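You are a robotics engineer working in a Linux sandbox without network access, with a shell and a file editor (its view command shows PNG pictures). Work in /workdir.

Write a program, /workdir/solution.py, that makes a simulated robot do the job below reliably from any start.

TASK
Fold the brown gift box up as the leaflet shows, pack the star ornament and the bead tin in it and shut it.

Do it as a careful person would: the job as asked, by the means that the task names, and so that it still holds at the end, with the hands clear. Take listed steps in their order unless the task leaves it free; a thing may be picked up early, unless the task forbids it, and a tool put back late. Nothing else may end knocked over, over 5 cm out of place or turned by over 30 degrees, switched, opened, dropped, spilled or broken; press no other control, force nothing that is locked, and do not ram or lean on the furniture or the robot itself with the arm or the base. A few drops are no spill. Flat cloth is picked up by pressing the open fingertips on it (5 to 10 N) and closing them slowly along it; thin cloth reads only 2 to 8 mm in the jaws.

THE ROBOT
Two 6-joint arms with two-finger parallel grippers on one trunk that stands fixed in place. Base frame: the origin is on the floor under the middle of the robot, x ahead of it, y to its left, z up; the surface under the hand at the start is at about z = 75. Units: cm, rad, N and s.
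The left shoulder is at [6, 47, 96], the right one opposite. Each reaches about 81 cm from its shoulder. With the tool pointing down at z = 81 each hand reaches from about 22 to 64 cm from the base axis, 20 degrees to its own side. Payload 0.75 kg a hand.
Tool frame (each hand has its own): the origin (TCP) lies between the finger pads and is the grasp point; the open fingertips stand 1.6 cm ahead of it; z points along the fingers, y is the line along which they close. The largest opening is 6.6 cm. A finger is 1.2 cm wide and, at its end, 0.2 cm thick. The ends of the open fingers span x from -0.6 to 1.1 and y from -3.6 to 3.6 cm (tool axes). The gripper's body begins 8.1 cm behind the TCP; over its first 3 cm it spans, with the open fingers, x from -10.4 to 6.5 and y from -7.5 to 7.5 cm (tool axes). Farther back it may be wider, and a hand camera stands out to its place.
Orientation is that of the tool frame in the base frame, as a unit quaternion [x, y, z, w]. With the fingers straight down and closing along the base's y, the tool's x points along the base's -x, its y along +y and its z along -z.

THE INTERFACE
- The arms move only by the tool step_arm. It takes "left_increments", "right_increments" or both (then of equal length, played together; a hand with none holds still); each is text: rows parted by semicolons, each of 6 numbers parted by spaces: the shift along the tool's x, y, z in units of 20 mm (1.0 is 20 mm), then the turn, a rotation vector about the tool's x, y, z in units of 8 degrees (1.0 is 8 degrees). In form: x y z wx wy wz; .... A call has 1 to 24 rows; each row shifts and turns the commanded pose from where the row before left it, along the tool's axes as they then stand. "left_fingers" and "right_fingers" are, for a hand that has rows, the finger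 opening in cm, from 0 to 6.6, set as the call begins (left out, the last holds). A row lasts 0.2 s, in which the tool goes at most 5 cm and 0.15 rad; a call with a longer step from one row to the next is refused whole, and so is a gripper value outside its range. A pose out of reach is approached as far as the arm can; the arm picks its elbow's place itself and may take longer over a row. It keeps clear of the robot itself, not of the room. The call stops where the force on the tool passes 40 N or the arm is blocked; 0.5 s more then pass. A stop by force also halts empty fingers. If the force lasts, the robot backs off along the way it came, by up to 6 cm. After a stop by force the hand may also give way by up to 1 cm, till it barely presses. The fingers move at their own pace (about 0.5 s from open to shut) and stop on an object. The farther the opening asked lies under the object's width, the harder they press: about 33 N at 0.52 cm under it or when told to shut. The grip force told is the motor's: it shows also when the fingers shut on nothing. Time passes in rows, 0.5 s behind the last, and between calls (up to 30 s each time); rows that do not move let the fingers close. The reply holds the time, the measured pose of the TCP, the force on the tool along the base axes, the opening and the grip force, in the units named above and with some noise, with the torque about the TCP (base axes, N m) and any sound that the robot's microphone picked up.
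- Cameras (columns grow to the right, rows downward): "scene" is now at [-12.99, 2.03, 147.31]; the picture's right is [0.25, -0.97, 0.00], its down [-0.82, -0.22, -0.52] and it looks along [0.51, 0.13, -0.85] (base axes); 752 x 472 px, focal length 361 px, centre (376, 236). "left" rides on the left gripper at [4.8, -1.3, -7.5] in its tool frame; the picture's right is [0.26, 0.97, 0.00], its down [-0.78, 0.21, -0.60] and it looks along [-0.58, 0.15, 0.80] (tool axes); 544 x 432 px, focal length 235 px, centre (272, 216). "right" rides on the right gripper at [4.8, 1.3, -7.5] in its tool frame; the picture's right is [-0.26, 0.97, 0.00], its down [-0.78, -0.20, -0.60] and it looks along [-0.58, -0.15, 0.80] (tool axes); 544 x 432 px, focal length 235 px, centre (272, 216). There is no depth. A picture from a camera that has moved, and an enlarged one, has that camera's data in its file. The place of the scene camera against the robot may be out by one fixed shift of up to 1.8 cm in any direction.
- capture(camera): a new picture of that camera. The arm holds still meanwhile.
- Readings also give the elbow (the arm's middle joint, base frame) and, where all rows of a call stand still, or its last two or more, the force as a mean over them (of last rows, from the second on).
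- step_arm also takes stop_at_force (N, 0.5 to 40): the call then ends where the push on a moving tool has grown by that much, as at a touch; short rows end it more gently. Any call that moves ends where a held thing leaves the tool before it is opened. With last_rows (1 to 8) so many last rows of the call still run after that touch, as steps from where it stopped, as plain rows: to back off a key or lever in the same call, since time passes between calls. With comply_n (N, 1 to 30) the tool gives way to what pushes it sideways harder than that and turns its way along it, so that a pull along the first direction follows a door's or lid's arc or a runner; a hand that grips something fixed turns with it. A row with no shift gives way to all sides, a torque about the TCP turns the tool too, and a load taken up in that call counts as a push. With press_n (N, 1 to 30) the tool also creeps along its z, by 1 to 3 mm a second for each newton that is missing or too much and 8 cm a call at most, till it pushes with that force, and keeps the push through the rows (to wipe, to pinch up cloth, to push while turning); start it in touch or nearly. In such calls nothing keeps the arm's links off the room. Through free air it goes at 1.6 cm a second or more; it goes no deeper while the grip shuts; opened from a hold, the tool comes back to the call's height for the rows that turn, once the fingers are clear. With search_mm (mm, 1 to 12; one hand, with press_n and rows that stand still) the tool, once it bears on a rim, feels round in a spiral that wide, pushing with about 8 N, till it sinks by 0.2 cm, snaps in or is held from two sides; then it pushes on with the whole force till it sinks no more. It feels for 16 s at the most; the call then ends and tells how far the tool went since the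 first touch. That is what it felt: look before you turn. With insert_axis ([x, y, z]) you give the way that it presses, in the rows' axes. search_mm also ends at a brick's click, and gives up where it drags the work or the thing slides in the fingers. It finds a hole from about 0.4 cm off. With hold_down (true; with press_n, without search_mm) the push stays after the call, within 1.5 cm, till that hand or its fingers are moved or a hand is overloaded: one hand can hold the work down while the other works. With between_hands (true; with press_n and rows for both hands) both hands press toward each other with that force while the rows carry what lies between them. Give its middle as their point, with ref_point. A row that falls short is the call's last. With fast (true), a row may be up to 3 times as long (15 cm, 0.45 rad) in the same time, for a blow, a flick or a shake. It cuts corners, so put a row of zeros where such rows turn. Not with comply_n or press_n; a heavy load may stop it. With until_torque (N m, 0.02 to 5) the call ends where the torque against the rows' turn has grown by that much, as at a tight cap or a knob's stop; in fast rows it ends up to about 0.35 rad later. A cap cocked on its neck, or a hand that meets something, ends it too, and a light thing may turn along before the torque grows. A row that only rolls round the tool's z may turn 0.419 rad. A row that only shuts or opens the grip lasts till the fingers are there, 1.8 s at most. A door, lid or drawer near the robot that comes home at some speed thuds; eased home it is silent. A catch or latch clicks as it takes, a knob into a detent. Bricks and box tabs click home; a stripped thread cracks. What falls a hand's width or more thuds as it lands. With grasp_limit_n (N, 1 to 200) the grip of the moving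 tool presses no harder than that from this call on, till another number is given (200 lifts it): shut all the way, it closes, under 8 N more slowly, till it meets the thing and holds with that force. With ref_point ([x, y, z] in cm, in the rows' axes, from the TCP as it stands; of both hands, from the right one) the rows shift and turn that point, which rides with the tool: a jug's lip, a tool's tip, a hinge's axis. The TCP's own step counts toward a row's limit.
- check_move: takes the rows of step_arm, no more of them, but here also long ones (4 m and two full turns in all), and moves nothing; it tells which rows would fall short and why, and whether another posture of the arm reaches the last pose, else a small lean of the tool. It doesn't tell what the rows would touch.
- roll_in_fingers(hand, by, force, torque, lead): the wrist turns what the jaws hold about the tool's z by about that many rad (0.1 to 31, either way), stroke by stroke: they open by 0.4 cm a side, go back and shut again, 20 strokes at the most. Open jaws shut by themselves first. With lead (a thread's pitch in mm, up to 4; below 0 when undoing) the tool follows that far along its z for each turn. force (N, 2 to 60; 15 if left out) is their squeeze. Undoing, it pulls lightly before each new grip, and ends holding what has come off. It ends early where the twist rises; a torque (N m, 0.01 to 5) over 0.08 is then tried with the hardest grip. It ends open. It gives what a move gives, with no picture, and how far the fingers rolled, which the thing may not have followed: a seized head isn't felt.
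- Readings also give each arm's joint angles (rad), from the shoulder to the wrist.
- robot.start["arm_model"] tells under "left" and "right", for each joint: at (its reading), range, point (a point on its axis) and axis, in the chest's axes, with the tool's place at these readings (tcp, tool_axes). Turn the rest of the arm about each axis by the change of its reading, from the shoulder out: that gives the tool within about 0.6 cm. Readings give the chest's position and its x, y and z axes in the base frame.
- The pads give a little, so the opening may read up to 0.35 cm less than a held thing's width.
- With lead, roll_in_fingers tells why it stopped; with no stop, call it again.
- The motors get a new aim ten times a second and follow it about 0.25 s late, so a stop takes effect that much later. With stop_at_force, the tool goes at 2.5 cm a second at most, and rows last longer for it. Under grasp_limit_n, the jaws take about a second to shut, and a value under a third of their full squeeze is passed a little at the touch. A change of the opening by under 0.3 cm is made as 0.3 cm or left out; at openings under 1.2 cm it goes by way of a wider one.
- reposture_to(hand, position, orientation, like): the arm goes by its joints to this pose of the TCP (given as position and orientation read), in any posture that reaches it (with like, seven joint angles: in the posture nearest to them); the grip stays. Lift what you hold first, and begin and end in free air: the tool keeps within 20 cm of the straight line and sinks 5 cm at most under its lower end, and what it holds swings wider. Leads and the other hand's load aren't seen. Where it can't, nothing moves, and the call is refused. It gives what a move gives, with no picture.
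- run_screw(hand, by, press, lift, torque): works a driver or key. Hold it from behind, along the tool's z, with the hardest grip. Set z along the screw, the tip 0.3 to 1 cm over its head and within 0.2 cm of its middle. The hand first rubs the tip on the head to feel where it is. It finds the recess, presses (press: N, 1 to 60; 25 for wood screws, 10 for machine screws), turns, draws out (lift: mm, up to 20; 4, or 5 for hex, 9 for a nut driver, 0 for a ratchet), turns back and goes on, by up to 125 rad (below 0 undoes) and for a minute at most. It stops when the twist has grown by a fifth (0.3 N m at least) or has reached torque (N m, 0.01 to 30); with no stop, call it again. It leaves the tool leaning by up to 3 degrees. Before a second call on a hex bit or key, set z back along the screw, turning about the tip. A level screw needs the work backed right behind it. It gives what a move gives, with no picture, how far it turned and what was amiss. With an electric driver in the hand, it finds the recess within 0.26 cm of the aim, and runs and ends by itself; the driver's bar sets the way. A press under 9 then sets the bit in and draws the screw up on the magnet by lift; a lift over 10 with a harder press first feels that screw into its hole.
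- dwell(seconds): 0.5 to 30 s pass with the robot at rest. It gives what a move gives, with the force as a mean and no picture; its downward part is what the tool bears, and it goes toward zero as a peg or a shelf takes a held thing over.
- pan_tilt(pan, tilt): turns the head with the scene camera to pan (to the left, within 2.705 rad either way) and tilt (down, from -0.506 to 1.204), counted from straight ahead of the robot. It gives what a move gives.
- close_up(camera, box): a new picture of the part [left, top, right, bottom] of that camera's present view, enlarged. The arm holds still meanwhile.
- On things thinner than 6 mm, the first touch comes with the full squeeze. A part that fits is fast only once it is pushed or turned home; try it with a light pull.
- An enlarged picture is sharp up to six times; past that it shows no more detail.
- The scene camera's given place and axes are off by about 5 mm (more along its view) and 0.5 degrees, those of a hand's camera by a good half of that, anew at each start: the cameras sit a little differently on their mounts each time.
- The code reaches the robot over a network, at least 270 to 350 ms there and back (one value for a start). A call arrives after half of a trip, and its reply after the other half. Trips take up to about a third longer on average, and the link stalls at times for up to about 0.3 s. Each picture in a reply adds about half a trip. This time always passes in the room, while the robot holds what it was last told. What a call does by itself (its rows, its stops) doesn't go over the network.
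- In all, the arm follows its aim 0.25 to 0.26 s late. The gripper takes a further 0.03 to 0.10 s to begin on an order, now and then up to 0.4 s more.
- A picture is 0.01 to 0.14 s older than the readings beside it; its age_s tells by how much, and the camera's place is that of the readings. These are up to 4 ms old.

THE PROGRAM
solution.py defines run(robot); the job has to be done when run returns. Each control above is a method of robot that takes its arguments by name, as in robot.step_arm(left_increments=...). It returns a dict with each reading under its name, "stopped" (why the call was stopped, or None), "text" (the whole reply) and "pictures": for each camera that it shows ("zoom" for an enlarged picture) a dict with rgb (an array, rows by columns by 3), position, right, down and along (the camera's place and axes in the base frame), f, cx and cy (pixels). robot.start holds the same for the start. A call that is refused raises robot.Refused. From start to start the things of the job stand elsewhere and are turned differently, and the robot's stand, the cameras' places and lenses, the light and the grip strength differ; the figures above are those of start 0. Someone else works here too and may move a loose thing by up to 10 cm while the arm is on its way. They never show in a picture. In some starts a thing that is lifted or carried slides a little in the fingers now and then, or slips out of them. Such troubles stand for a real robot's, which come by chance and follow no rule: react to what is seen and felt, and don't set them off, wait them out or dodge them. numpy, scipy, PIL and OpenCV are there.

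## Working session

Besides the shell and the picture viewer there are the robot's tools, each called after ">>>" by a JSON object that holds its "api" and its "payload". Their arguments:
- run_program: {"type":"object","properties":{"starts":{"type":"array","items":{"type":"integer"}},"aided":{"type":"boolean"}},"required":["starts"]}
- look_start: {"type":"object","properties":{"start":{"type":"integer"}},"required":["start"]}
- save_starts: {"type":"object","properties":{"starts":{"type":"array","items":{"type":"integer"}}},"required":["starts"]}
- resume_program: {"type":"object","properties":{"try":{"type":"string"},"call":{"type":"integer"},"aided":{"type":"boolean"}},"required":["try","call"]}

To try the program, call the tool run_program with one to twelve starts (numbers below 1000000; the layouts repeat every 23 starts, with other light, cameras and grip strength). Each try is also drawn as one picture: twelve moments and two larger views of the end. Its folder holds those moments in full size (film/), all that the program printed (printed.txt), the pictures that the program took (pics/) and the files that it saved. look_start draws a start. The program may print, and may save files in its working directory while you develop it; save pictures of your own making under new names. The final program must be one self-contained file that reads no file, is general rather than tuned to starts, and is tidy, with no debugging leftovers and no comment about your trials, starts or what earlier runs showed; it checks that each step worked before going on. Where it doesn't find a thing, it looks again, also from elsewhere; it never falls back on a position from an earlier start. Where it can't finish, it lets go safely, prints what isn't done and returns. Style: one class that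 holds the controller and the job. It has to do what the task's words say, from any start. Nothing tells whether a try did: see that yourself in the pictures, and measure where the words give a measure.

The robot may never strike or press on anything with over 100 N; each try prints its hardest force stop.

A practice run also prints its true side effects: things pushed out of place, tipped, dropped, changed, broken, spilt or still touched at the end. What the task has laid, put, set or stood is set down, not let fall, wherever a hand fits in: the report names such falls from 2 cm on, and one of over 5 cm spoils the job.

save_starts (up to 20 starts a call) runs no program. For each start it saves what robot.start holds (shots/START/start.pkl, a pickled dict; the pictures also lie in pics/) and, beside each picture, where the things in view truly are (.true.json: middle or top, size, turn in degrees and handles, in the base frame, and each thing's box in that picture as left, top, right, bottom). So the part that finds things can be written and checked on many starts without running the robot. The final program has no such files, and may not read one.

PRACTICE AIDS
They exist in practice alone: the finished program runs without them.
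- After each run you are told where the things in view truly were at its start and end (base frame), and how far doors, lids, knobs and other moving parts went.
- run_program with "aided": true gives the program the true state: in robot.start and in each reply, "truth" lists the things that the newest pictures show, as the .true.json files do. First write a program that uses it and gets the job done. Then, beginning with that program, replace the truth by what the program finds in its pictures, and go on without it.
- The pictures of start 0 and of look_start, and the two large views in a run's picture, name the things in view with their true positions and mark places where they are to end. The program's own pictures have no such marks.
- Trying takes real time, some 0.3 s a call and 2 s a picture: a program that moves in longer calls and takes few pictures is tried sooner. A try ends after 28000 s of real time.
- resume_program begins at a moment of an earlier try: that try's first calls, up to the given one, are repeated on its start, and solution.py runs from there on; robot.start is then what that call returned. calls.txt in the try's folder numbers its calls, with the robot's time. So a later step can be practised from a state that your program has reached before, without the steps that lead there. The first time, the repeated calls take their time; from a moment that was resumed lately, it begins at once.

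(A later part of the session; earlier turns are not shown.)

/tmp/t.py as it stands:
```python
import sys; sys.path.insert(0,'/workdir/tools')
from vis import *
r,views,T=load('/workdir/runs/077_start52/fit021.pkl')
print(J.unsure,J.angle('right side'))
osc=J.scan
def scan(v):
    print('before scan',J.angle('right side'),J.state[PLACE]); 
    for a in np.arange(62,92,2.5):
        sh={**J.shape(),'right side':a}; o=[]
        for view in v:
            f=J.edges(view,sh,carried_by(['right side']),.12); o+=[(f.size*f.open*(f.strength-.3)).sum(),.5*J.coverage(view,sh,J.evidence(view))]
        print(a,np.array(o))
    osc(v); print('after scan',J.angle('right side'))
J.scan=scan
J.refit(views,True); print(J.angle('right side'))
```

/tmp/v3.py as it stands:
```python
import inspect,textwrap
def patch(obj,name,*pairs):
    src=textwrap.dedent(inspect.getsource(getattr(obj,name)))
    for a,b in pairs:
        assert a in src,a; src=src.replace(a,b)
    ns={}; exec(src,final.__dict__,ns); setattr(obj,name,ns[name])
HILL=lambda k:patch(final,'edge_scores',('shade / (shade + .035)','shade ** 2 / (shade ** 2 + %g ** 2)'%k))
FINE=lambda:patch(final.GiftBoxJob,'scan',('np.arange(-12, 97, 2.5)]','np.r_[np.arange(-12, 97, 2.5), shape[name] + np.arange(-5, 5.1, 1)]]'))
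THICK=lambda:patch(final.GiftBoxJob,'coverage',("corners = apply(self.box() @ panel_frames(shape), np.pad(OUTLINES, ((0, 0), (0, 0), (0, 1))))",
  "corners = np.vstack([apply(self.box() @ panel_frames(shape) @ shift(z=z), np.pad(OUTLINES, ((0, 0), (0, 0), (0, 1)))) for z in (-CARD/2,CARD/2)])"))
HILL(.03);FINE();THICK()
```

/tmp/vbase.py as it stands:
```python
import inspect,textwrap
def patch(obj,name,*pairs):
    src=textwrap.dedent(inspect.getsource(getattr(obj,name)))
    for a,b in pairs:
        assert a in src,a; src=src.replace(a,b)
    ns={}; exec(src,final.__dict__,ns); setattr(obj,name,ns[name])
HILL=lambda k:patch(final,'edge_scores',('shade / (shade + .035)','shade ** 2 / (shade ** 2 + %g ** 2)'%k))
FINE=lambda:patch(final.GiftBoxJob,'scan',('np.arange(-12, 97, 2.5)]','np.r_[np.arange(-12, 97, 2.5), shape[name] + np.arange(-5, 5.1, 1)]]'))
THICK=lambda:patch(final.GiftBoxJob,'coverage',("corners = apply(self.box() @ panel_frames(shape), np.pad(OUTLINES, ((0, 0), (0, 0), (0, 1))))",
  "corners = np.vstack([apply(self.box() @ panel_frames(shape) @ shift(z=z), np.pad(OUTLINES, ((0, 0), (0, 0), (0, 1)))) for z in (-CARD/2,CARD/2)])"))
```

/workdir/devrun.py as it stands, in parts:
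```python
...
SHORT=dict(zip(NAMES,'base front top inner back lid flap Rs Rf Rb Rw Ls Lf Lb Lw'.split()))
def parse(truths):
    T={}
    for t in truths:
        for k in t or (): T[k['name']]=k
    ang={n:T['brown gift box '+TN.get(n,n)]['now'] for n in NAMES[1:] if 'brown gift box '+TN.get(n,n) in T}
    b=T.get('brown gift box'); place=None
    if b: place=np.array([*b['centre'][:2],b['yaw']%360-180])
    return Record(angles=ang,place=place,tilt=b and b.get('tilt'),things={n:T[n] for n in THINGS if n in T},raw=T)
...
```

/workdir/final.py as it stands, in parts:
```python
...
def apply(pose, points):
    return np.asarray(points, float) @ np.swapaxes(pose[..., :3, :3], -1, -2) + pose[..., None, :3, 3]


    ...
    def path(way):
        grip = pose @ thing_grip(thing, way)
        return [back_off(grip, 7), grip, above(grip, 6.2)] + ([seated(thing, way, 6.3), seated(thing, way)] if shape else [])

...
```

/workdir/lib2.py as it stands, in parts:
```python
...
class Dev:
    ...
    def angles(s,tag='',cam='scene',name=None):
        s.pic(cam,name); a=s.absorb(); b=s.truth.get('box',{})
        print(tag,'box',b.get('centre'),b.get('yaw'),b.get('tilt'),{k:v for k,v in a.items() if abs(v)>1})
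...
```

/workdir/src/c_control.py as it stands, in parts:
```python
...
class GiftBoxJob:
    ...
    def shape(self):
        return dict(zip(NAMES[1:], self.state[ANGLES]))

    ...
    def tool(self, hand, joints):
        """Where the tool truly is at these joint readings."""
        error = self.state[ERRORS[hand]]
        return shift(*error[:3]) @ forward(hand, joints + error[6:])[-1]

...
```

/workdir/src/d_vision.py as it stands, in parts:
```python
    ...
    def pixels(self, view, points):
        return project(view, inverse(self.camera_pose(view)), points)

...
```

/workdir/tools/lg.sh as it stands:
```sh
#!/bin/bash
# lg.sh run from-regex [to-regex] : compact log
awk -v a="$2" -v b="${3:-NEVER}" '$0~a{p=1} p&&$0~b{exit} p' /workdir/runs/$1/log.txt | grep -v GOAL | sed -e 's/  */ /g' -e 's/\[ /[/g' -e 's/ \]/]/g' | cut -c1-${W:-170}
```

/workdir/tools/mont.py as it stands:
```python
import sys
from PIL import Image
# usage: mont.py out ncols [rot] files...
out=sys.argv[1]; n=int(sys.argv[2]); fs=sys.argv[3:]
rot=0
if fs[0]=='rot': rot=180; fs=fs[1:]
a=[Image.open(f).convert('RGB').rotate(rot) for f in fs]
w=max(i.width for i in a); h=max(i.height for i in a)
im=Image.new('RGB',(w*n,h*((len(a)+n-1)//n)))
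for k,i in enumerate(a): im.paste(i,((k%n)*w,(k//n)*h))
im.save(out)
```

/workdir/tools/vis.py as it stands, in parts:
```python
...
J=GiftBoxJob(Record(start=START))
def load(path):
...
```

```bash
cd /workdir && sed -i "s#runs/077_start52/fit021#runs/076_start34/fit023#; s/right side/left side/g; s/arange(62,92,2.5)/arange(74,96,1.5)/" /tmp/t.py && sed -i "2a import final; exec(open('/tmp/v3.py').read())" /tmp/t.py && python /tmp/t.py; python tools/vis.py 076_start34 23; cp m.png /tmp/a.png; C=sl python tools/vis.py 077_start57 47; cp m.png /tmp/b.png;  python tools/mont.py m.png 1 /tmp/a.png /tmp/b.png; W=220 tools/lg.sh 077_start57 "BEGIN roll" "BEGIN back" | cut -c1-235 | grep -v "^\[3[5-7]" | head -34
```

```text
{'left side': np.float64(74.25125127474118)} 80.0
before scan 80.04004732631958 [ 36.4 -22.3  -2.2]
74.0 [ -8. 331.]
75.5 [ -7.9 331.8]
77.0 [ -7.5 332.8]
78.5 [ -7.8 333.9]
80.0 [ -8.1 335.1]
81.5 [ -7.9 336.1]
83.0 [ -8.2 337.3]
84.5 [ -9.1 338.4]
86.0 [ -7.8 339.6]
87.5 [ -5.4 340.6]
89.0 [ -4.2 342.1]
90.5 [ -2.6 343.3]
92.0 [ -1.6 344.1]
93.5 [ -0.5 345. ]
95.0 [  0.7 345.5]
after scan 95.5
90.69827687575501
23 [ 1.1 -0.4 -1.1] lid=0(+3) Rw=1(+3) Ls=80(+11) Lb=-1(+4) 0.1s
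47 [ 0.3  0.  -0. ] front=90(+0) inner=106(-84) Rs=88(-0) Rf=90(-5) Rw=0(+3) Ls=88(+0) Lf=90(-6) 5.7s
[341 767s] BEGIN roll [38.9 -13.3 -15.2] cost 3.1 ['left -5 -10 0', 'right 0 180', 'right 6 7.5 46 315 45 0']
[344 774s] fit 44 rs 0s true [38.5 -13.2 -15.] perr [0.4 -0.1 -0.2] | inner=39(+5)
[346 778s] move r op 6.48/0 r0.0 tip [-0.02 -8.38 5.09] miss [-0. -0. -0.1] F [1 0 10]
[347 780s] move r op 5.96/0 r0.1 tip [-0.05 -8.53 4.86] miss [-0.1 -0.2 -0.1] F [0 -1 12]
[348 781s] move r op 5.89/0 r0.2 tip [-0.05 -8.53 4.82] miss [-0.1 -0.4 0.] F [-2 -5 16]
[349 782s] move r op 5.31/0 r0.2 tip [-0.05 -8.52 4.54] miss [-0.1 -0.5 -0.1] F [-1 -3 16]
[380 842s] move l op 0.87/13 r-0.7 tip [-5.34 7.9 1.3] miss [-0.1 0.3 -0.6] F [0 0 17] r op 0.00/16 r45.0 tip [6.12 6.84 4.72] miss [0.1 -0.7 -0.7] F [1 -1 33]
[381 844s] move l op 0.88/13 r-0.8 tip [-5.33 7.9 1.08] miss [-0.1 0.3 -0.5] F [3 -3 16] r op 0.00/16 r45.0 tip [6.11 6.84 4.71] miss [0.1 -0.7 -0.7] F [-1 -2 34]
[383 848s] move l op 1.88/0 r0.4 tip [-5.59 8.38 1.92] miss [-0.6 0.2 -0.5] F [0 0 -3]
[384 849s] move l op 2.77/0 r-0.3 tip [-5.3 7.48 3.11] miss [-0.3 -0.2 0.1] F [-5 5 0]
[385 850s] move l op 4.17/0 r-9.2 tip [-5.11 7.17 4.29] miss [-0.1 -0. 0.2] F [5 -5 -2]
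[386 852s] move l op 5.38/0 r-24.2 tip [-5.08 7.48 5.66] miss [-0.1 0. 0.3] F [5 -5 -1]
[387 854s] move l op 6.17/0 r-42.3 tip [-5.08 10.46 6.67] miss [-0.1 0.1 0.4] F [4 -3 -2]
[388 855s] move l op 6.57/0 r-45.7 tip [-5.09 12.79 6.08] miss [-0.1 -0.1 0.4] F [4 -2 -2]
[389 856s] move l op 6.57/0 r-45.8 tip [-4.94 15.05 6.5] miss [0.1 -0. 0.3] F [5 -1 -1]
[389 856s] TROUBLE fold the front up and roll it in the tabs have not clicked @ ['fold_front', 'roll_front', 'press_tabs']
[395 869s] fit 47 slr 5s true [38.5 -12.8 -14.] perr [0.3 0. -0.] | front=90(+0) top=73(-42) inner=106(-42) Rs=88(-0) Rf=90(-5) Rw=0(+3) Ls=88(+0) Lf=90(-6)
[396 869s] BEGIN roll [38.8 -12.8 -14.] cost 5.2 ['left -5 -10 0', 'right 0 180', 'right 6 7.5 46 315 90 180']
[399 882s] fit 48 rs 0s true [38.5 -12.8 -14.] perr [0.3 0. -0.] | inner=106(-42) Rf=90(-5) Rw=0(+3)
[401 886s] move r op 6.59/0 r0.2 tip [-0.14 -8.22 5.57] miss [-0.1 -0.1 -0.1] F [-2 -2 0]
[402 887s] move r op 6.59/0 r-0.0 tip [0.01 -8.08 5.67] miss [0. 0.1 0.] F [0 0 -3]
[403 889s] move r op 6.45/0 r-0.2 tip [-0.05 -8.18 4.82] miss [-0. -0. -0.] F [1 1 13]
[404 890s] move r op 6.38/0 r-0.1 tip [-0.07 -8.3 4.78] miss [-0.1 -0.2 0.1] F [1 -2 14]
[405 892s] move r op 6.06/0 r-0.3 tip [-0.03 -8.17 4.65] miss [-0. -0.1 0.1] F [1 -1 14]
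[407 897s] fit 49 l 0s true [38.5 -12.8 -14.] perr [0.3 0. 0.1] | inner=107(-43) Rs=92(-0) Rf=90(-5) Ls=92(+1)
[409 900s] move r op 6.05/0 r-0.3 tip [-0.01 -8.14 4.64] miss [-0. -0.1 0.1] F [0 -1 13] l op 5.57/0 r-45.0 tip [-4.84 11.08 4.74] miss [0.2 0.1 -0.] F [-2 1 1]
[410 901s] move r op 6.05/0 r-0.3 tip [-0.01 -8.14 4.64] miss [-0. -0.1 0.1] F [1 0 14] l op 5.57/0 r-45.0 tip [-4.84 11.08 4.76] miss [0.2 0.1 0.] F [0 0 0]
[411 902s] move r op 6.05/0 r-0.3 tip [-0.01 -8.14 4.64] miss [-0. -0.1 0.1] F [-1 -1 14] l op 5.57/0 r-45.0 tip [-4.83 11.07 4.76] miss [0.2 0.1 0.] F [-1 0 1]
[412 904s] move r op 6.05/0 r-0.3 tip [-0.01 -8.14 4.64] miss [-0. -0.1 0.1] F [0 -1 14] l op 5.57/0 r-45.0 tip [-5.13 9.75 4.78] miss [-0.1 -0.1 0.] F [-4 3 1]
[413 905s] move r op 6.05/0 r-0.3 tip [-0.01 -8.14 4.64] miss [-0. -0.1 0.1] F [1 -1 14] l op 5.17/0 r-42.1 tip [-5.46 8.41 5.01] miss [-0.5 -0.4 0.1] F [-2 2 1]
[414 907s] move r op 6.05/0 r-0.3 tip [-0.01 -8.14 4.64] miss [-0. -0.1 0.1] F [1 0 13] l op 4.56/0 r-34.1 tip [-5.51 6.84 4.83] miss [-0.5 -0.5 -0.] F [-4 3 1]
[415 909s] move r op 6.05/0 r-0.3 tip [-0.01 -8.14 4.64] miss [-0. -0.1 0.1] F [1 0 13] l op 4.56/0 r-23.9 tip [-5.3 6.98 4.34] miss [-0.3 -0. -0.3] F [-3 3 2]
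[416 911s] move r op 6.05/0 r-0.3 tip [-0.01 -8.14 4.64] miss [-0. -0.1 0.1] F [0 -1 14] l op 3.98/0 r-14.6 tip [-5.18 6.97 3.9] miss [-0.2 -0. -0.2] F [-4 4 1]
[417 913s] move r op 6.05/0 r-0.3 tip [-0.01 -8.13 4.64] miss [-0. -0.1 0.1] F [0 -1 13] l op 3.16/0 r-8.4 tip [-5.21 7.36 3.2] miss [-0.2 0.2 -0.3] F [-4 5 0]
```

View /workdir/m.png

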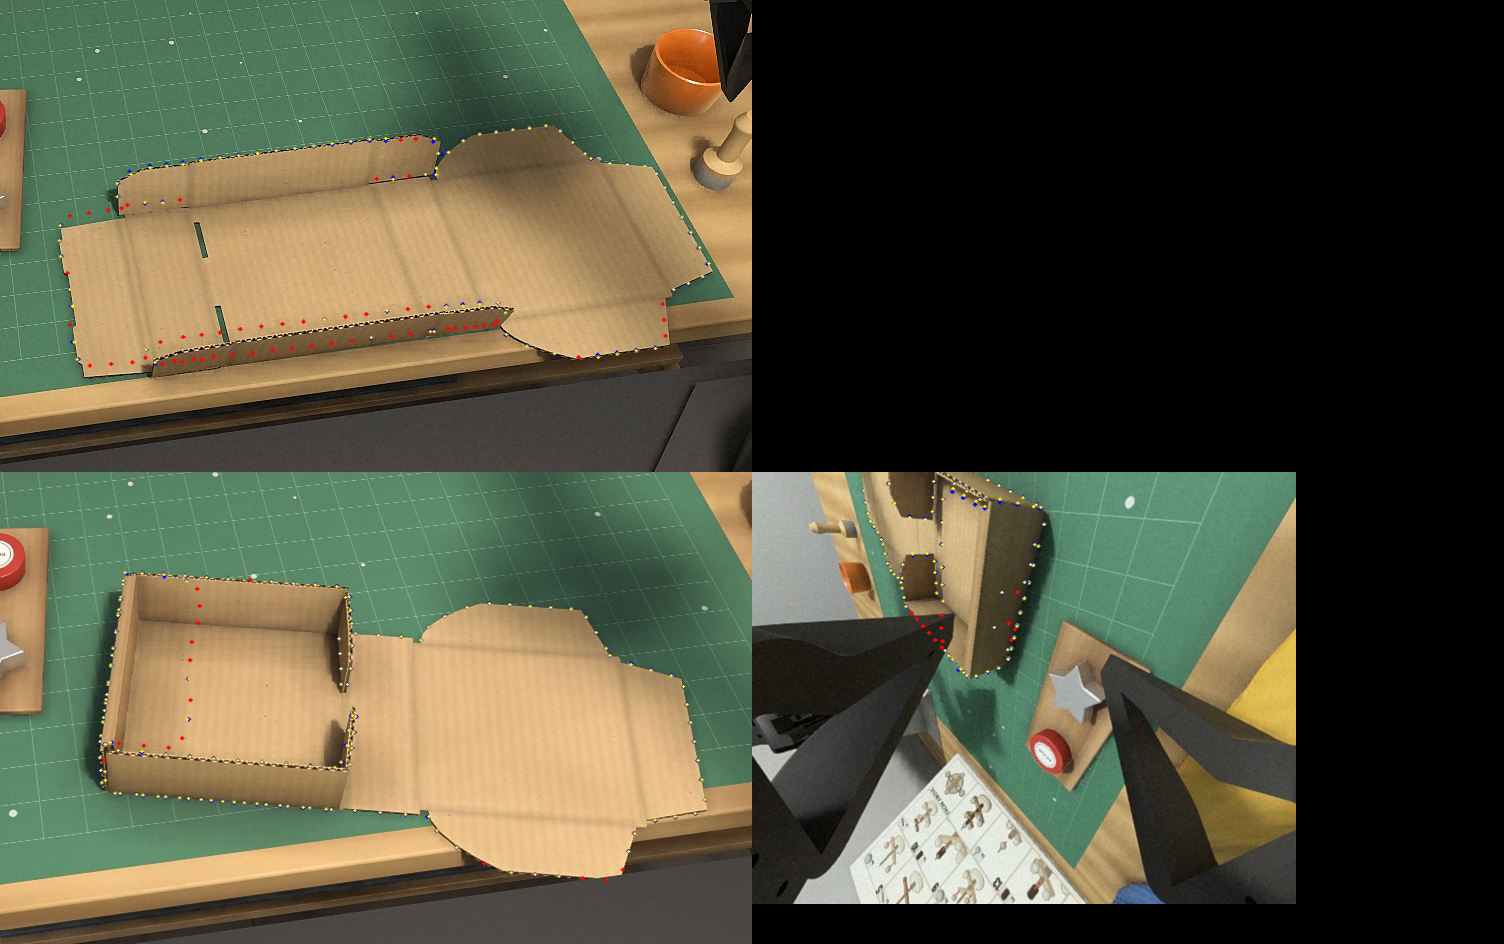

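```bash
cd /workdir && (cat /tmp/vbase.py; echo "HILL(.03);FINE();THICK();patch(final.GiftBoxJob,'refit',('(.5, .3, .2)','(1.2, .8, .5, .3, .2)'))"; echo "patch(final.GiftBoxJob,'edges',('3, 18)','3, 30)'))") > /tmp/v4.py; python tools/ev.py /tmp/v4.py 076 077
```

```text
252 fits 223s side n123 -0.8/1.2 back ear n28 +0.8/0.9 inner n45 -0.2/2.9 front ear n26 +0.2/0.5 front n36 +0.4/1.0 back n10 +0.8/1.0 lid n12 -1.4/1.5 flap n27 +0.6/1.1 wing n15 -0.6/1.2
2 77/57/47:inner=106-83 77/59/72:flap=67+6
```

```bash
cd /workdir && cat > /tmp/t.py <<'EOF'
import sys; sys.path.insert(0,'/workdir/tools')
from vis import *
for n in range(20,36):
    r=pickle.load(open('/workdir/runs/077_start61/fit%03d.pkl'%n,'rb')); T=parse([v['truth'] for v in r['views']])
    print(n,r['step'],[v['camera'][0] for v in r['views']],{SHORT[k]:round(a) for k,a in T.angles.items() if 'ear' in k or 'side' in k})
EOF
python /tmp/t.py; sed -n '272,290p' runs/077_start61/calls.txt | cut -c1-150; python tools/vis.py 077_start61 33 34
```

```text
20 ear left back ear ['r'] {'Rs': 78, 'Rf': 0, 'Rb': 86, 'Ls': 78, 'Lf': 0, 'Lb': 0}
21 ear left back ear ['s', 'l', 'r'] {'Rs': 78, 'Rf': 0, 'Rb': 86, 'Ls': 78, 'Lf': 0, 'Lb': 87}
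22 pinch inner ['r', 's'] {'Rs': 78, 'Rf': 0, 'Rb': 86, 'Ls': 78, 'Lf': 0, 'Lb': 87}
23 pinch inner ['s', 'r'] {'Rs': 78, 'Rf': 0, 'Rb': 86, 'Ls': 78, 'Lf': 0, 'Lb': 86}
24 pinch inner ['r', 's'] {'Rs': 78, 'Rf': 0, 'Rb': 86, 'Ls': 78, 'Lf': 0, 'Lb': 86}
25 pinch inner ['s', 'r'] {'Rs': 78, 'Rf': 0, 'Rb': 86, 'Ls': 78, 'Lf': 0, 'Lb': 86}
26 ear right front ear ['l', 's'] {'Rs': 78, 'Rf': 0, 'Rb': 86, 'Ls': 78, 'Lf': 0, 'Lb': 86}
27 ear right front ear ['r'] {'Rs': 78, 'Rf': 0, 'Rb': 86, 'Ls': 78, 'Lf': 0, 'Lb': 86}
28 ear right front ear ['s', 'l', 'r'] {'Rs': 77, 'Rf': 82, 'Rb': 86, 'Ls': 78, 'Lf': 0, 'Lb': 86}
29 ear left front ear ['l', 's'] {'Rs': 77, 'Rf': 82, 'Rb': 86, 'Ls': 78, 'Lf': 0, 'Lb': 86}
30 ear left front ear ['r'] {'Rs': 77, 'Rf': 82, 'Rb': 86, 'Ls': 78, 'Lf': 0, 'Lb': 86}
31 ear left front ear ['s', 'l', 'r'] {'Rs': 77, 'Rf': 82, 'Rb': 86, 'Ls': 78, 'Lf': 83, 'Lb': 86}
32 curl ['l', 's'] {'Rs': 77, 'Rf': 82, 'Rb': 86, 'Ls': 78, 'Lf': 83, 'Lb': 86}
33 curl ['r'] {'Rs': 77, 'Rf': 82, 'Rb': 86, 'Ls': 78, 'Lf': 83, 'Lb': 86}
34 curl ['s', 'l', 'r'] {'Rs': 77, 'Rf': 82, 'Rb': 69, 'Ls': 78, 'Lf': 83, 'Lb': 86}
35 curl ['r', 's'] {'Rs': 77, 'Rf': 82, 'Rb': 69, 'Ls': 78, 'Lf': 83, 'Lb': 86}
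272 627.4 s step_arm
273 632.5 s step_arm
274 632.8 s capture
275 634.5 s step_arm
276 635.5 s step_arm
277 637.0 s step_arm
278 639.4 s step_arm
279 643.8 s dwell
280 645.6 s step_arm
281 647.6 s step_arm
282 649.2 s step_arm
283 649.6 s capture
284 650.1 s capture
285 655.6 s step_arm
286 660.3 s step_arm
287 660.6 s close_up
288 664.5 s capture
289 670.0 s step_arm
290 670.4 s capture
33 [-0.4  0.1 -0.6] front=-0(+0) inner=79(-0) 0.0s
34 [-0.4  0.  -0.3] front=25(+2) inner=41(-1) Rb=69(+18) 3.1s
```

View /workdir/m.png

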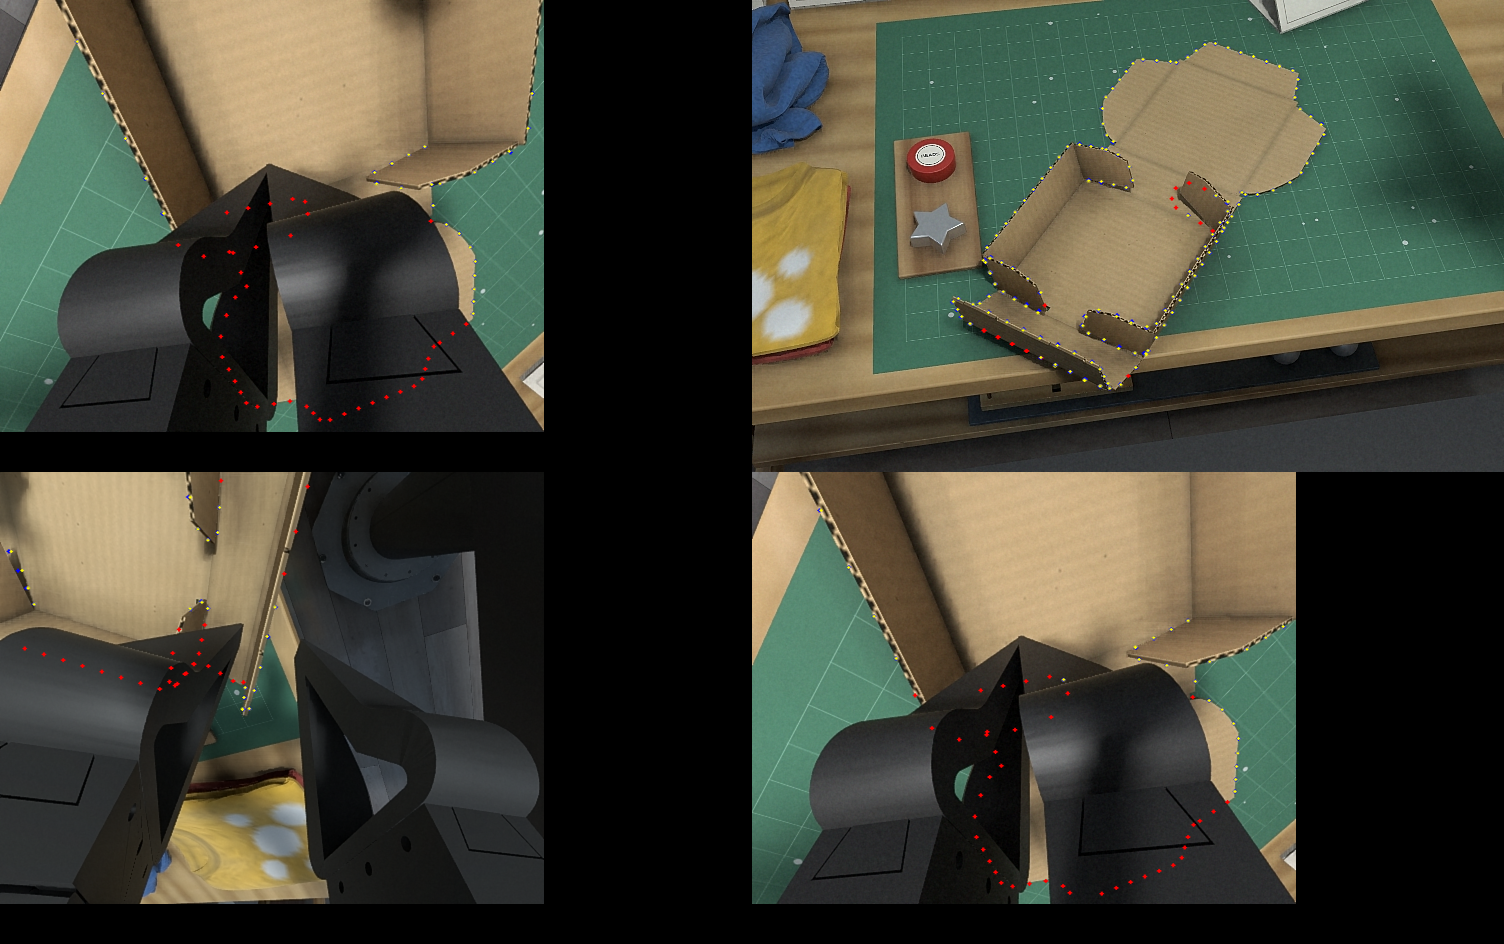

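```bash
cd /workdir && cat > /tmp/t.py <<'EOF'
import sys; sys.path.insert(0,'/workdir/tools')
from vis import *
os.environ['K']='2'
ims=[]
for p in sorted(glob.glob('/workdir/runs/077_start[456][479]/fit*.pkl')+glob.glob('/workdir/runs/077_start55/fit*.pkl')):
    r=pickle.load(open(p,'rb'))
    cams=[v['camera'] for v in r['views']]
    if r['step'] in('shut','roll') and len(cams)==2 and cams[1]=='scene' and len(ims)<20:
        r,views,T=load(p); J.state=r['after']; h=views[0].camera; tool=J.tool(h,views[0].joints); v=views[1]
        op=3.4 if r['engaged'] else (6.6 if r['step']=='roll' else 0)
        im=cv2.resize(v.rgb[...,::-1],None,fx=2,fy=2,interpolation=cv2.INTER_CUBIC)
        c=J.pixels(v,apply(tool,[(0,0,-3)]))[0]*2
        if not(150<c[0]<im.shape[1]-150 and 150<c[1]<im.shape[0]-150): continue
        im=cv2.convertScaleAbs(im,alpha=1.6)
        for sg in(1,-1):
            for sx in(1,-1):
                for sy in(0,1):
                    P=[(.38+sx*(.53+.26*d),sg*(op/2+sy*.43*d),1.6-d) for d in(0,7)]
                    a,b=J.pixels(v,apply(tool,P))*2; cv2.line(im,tuple(np.rint(a).astype(int)),tuple(np.rint(b).astype(int)),(0,255,255) if sx>0 else (255,255,0),1,cv2.LINE_AA)
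        x,y=c.astype(int); ims.append(cv2.resize(im[y-150:y+150,x-150:x+150],None,fx=1.4,fy=1.4))
print(len(ims)); ims=ims[:8]; ims+=[ims[0]*0]*(8-len(ims))
cv2.imwrite('m.png',np.vstack([np.hstack(ims[:4]),np.hstack(ims[4:])]))
EOF
python /tmp/t.py
```

```text
17
```

View /workdir/m.png

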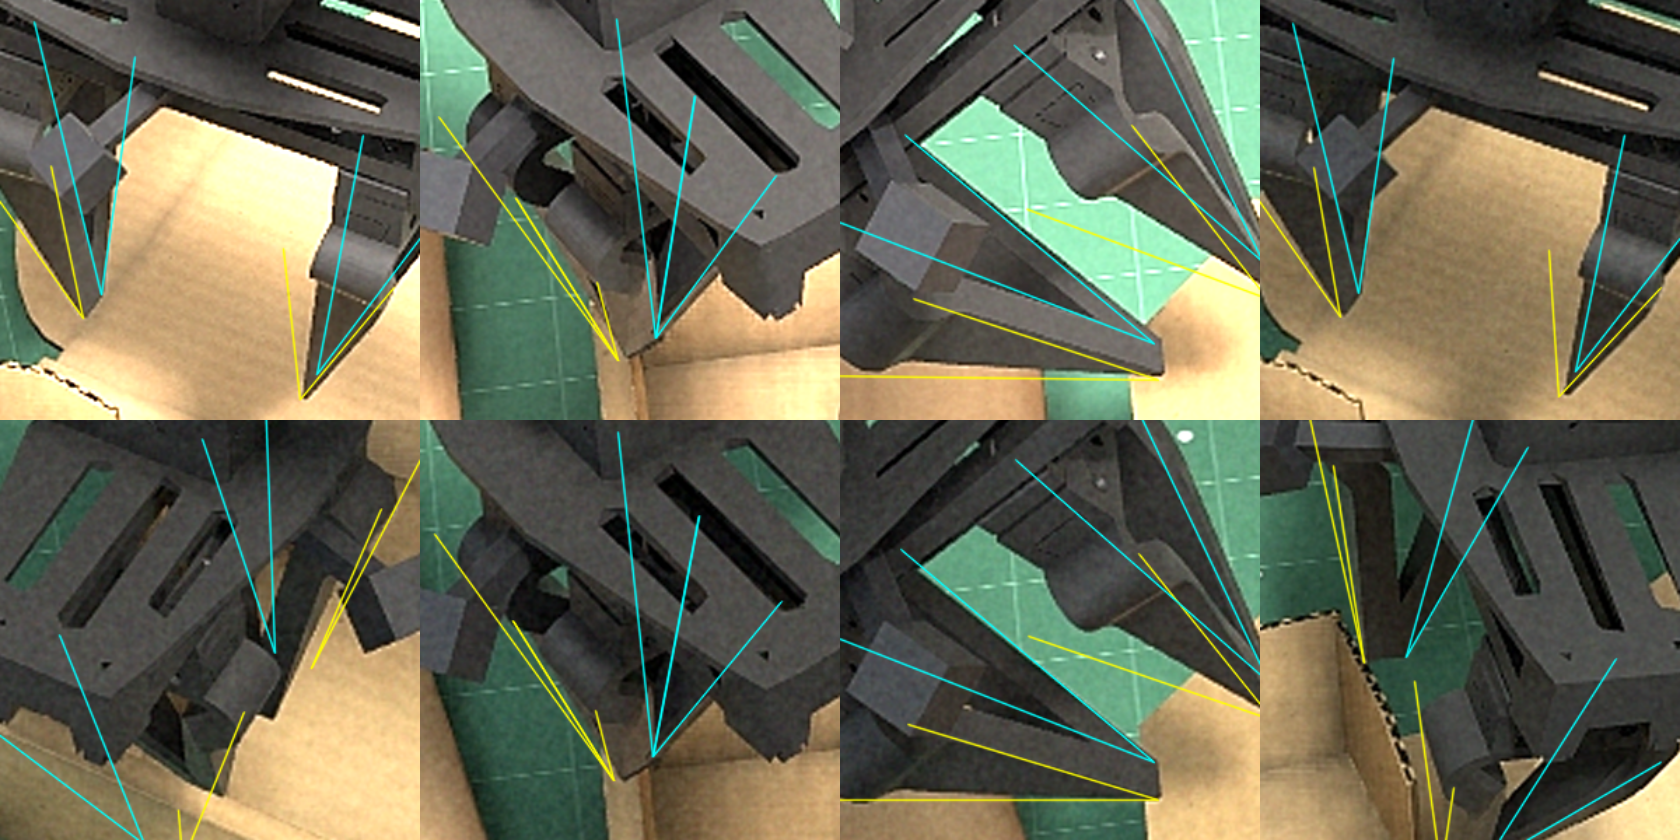

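```bash
cd /workdir && for d in runs/076* runs/077*; do awk -v d=$(basename $d) '/BEGIN roll/{b=$0; sub(/.*cost/,"",b); on=1; last=""} on&&/move/{last=$0} on&&(/click/||/TROUBLE/){m=last; sub(/.* r op/,"r op",m); t=$0; sub(/^[^]]*]/,"",t); print d, b, "|", substr(t,1,26), "|", substr(m,1,70); on=0}' $d/log.txt; done | tr -s ' ' | cut -c1-200
```

```text
076_start24 4.6 ['left 0 -40 180', 'right 0 180', 'right 6 7.5 20 270 45 0'] | TEXT heard: click, click | r op 0.04/0 r14.0 tip [5.96 7.47 5.77] miss [-0. -0. 0.4] F [ 0 2 
076_start25 2.5 ['left 2.5 20 0', 'right 0 180', 'right -6 7.5 4 180 45 0'] | TEXT heard: click, click | r op 0.00/0 r-2.8 tip [-6.01 7.54 5.57] miss [-0. 0. 0.2] F [ 3 
076_start26 2.9 ['left 2.5 30 0', 'right 0 180', 'right -6 7.5 4 180 45 0'] | TEXT heard: click, click | r op 0.00/24 r-2.8 tip [-5.99 7.41 5.35] miss [ 0. -0.1 -0. ] F [ 1
076_start27 1.9 ['left 5 10 0', 'right 0 180', 'right -6 7.5 4 180 135 180'] | TEXT heard: click, click | r op 0.00/0 r-2.6 tip [-5.98 7.35 5.45] miss [ 0. -0.1 0. ] F [ 1 
076_start34 3.1 ['left -5 -10 0', 'right 0 180', 'right 6 7.5 46 315 45 0'] | TEXT heard: click, click | r op 0.00/26 r46.2 tip [6.09 7.58 5.64] miss [0.1 0.1 0.2] F [ 0 1 16
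076_start36 2.9 ['left 0 -40 180', 'right 0 180', 'right 6 7.5 4 270 135 0'] | TEXT heard: click, click | r op 0.00/15 r-2.6 tip [6.01 7.37 5.52] miss [ 0. -0.1 0.1] F [ 0 -3
077_start47 3.4 ['left 2.5 30 0', 'right 0 180', 'right -6 7.5 4 180 45 0'] | TEXT heard: click, click | r op 0.00/0 r-3.3 tip [-5.97 7.31 5.46] miss [ 0. -0.2 0.1] F [ 2 
077_start49 4.1 ['left 2.5 30 0', 'right 0 180', 'right -6 7.5 4 180 45 0'] | TEXT heard: click, click | r op 0.00/20 r-3.0 tip [-5.95 7.21 5.38] miss [ 0. -0.3 -0. ] F [ 1
077_start55 2.0 ['left 5 0 0', 'right 10 180', 'right -6 7.5 20 180 135 0'] | TEXT heard: click, click | r op 0.00/26 r-14.3 tip [-5.98 7.54 5.63] miss [0. 0. 0.2] F [-1 
077_start57 3.1 ['left -5 -10 0', 'right 0 180', 'right 6 7.5 46 315 45 0'] | TROUBLE fold the front up | [389 856s] move l op 6.57/0 r-45.8 tip [-4.94 15.05 6.5 ] miss [ 0.
077_start57 5.2 ['left -5 -10 0', 'right 0 180', 'right 6 7.5 46 315 90 180'] | TEXT heard: click, click | r op 0.00/18 r30.5 tip [5.83 7.44 5.35] miss [-0.2 -0.1 -0.1] F [ 0 -2
077_start59 3.5 ['left 0 -40 180', 'right 0 180', 'right 6 7.5 4 315 135 0'] | TEXT heard: click, click | r op 0.00/0 r0.3 tip [6.03 7.5 5.53] miss [0. 0. 0.1] F [-2 -1 14]
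077_start61 3.6 ['left 2.5 30 0', 'right 0 180', 'right -6 7.5 4 180 45 0'] | TROUBLE fold the front up | [373 824s] move l op 6.60/0 r-45.2 tip [ 2.11 15.42 6.37] miss [-0.
077_start61 5.0 ['left 0 30 0', 'right 0 180', 'right -6 7.5 20 135 45 0'] | TROUBLE fold the front up | [431 931s] move l op 6.58/0 r-45.2 tip [-0.02 14.1 5.76] miss [-0.
077_start61 3.7 ['left 0 -40 180', 'right 0 180', 'right 6 7.5 20 270 45 0'] | TROUBLE fold the front up | [487 1034s] move l op 6.60/0 r-45.5 tip [-0.12 13.59 5.75] miss [-0
077_start61 3.7 ['left -2.5 -30 0', 'right 0 180', 'right 4 7.5 46 315 45 0'] | TROUBLE fold the front up | [571 1185s] move l op 6.58/0 r-44.8 tip [-2.58 13.79 5.72] miss [-0
077_start61 3.7 ['left -5 -10 0', 'right 0 180', 'right 4 7.5 46 315 90 180'] | TROUBLE fold the front up | [630 1288s] move l op 6.60/0 r-44.9 tip [-4.52 13.71 5.7 ] miss [0.
077_start61 5.5 ['left -5 -10 0', 'right 0 180', 'right 4 7.5 46 315 90 180'] | TROUBLE fold the front up | [674 1370s] move l op 6.60/0 r-45.3 tip [-4.62 13.62 5.73] miss [ 0
077_start64 2.0 ['left 5 0 0', 'right 10 180', 'right -6 7.5 20 180 135 0'] | TEXT heard: click, click | r op 0.07/3 r-14.4 tip [-5.89 7.52 5.59] miss [0.1 0. 0.2] F [ 1 1
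```

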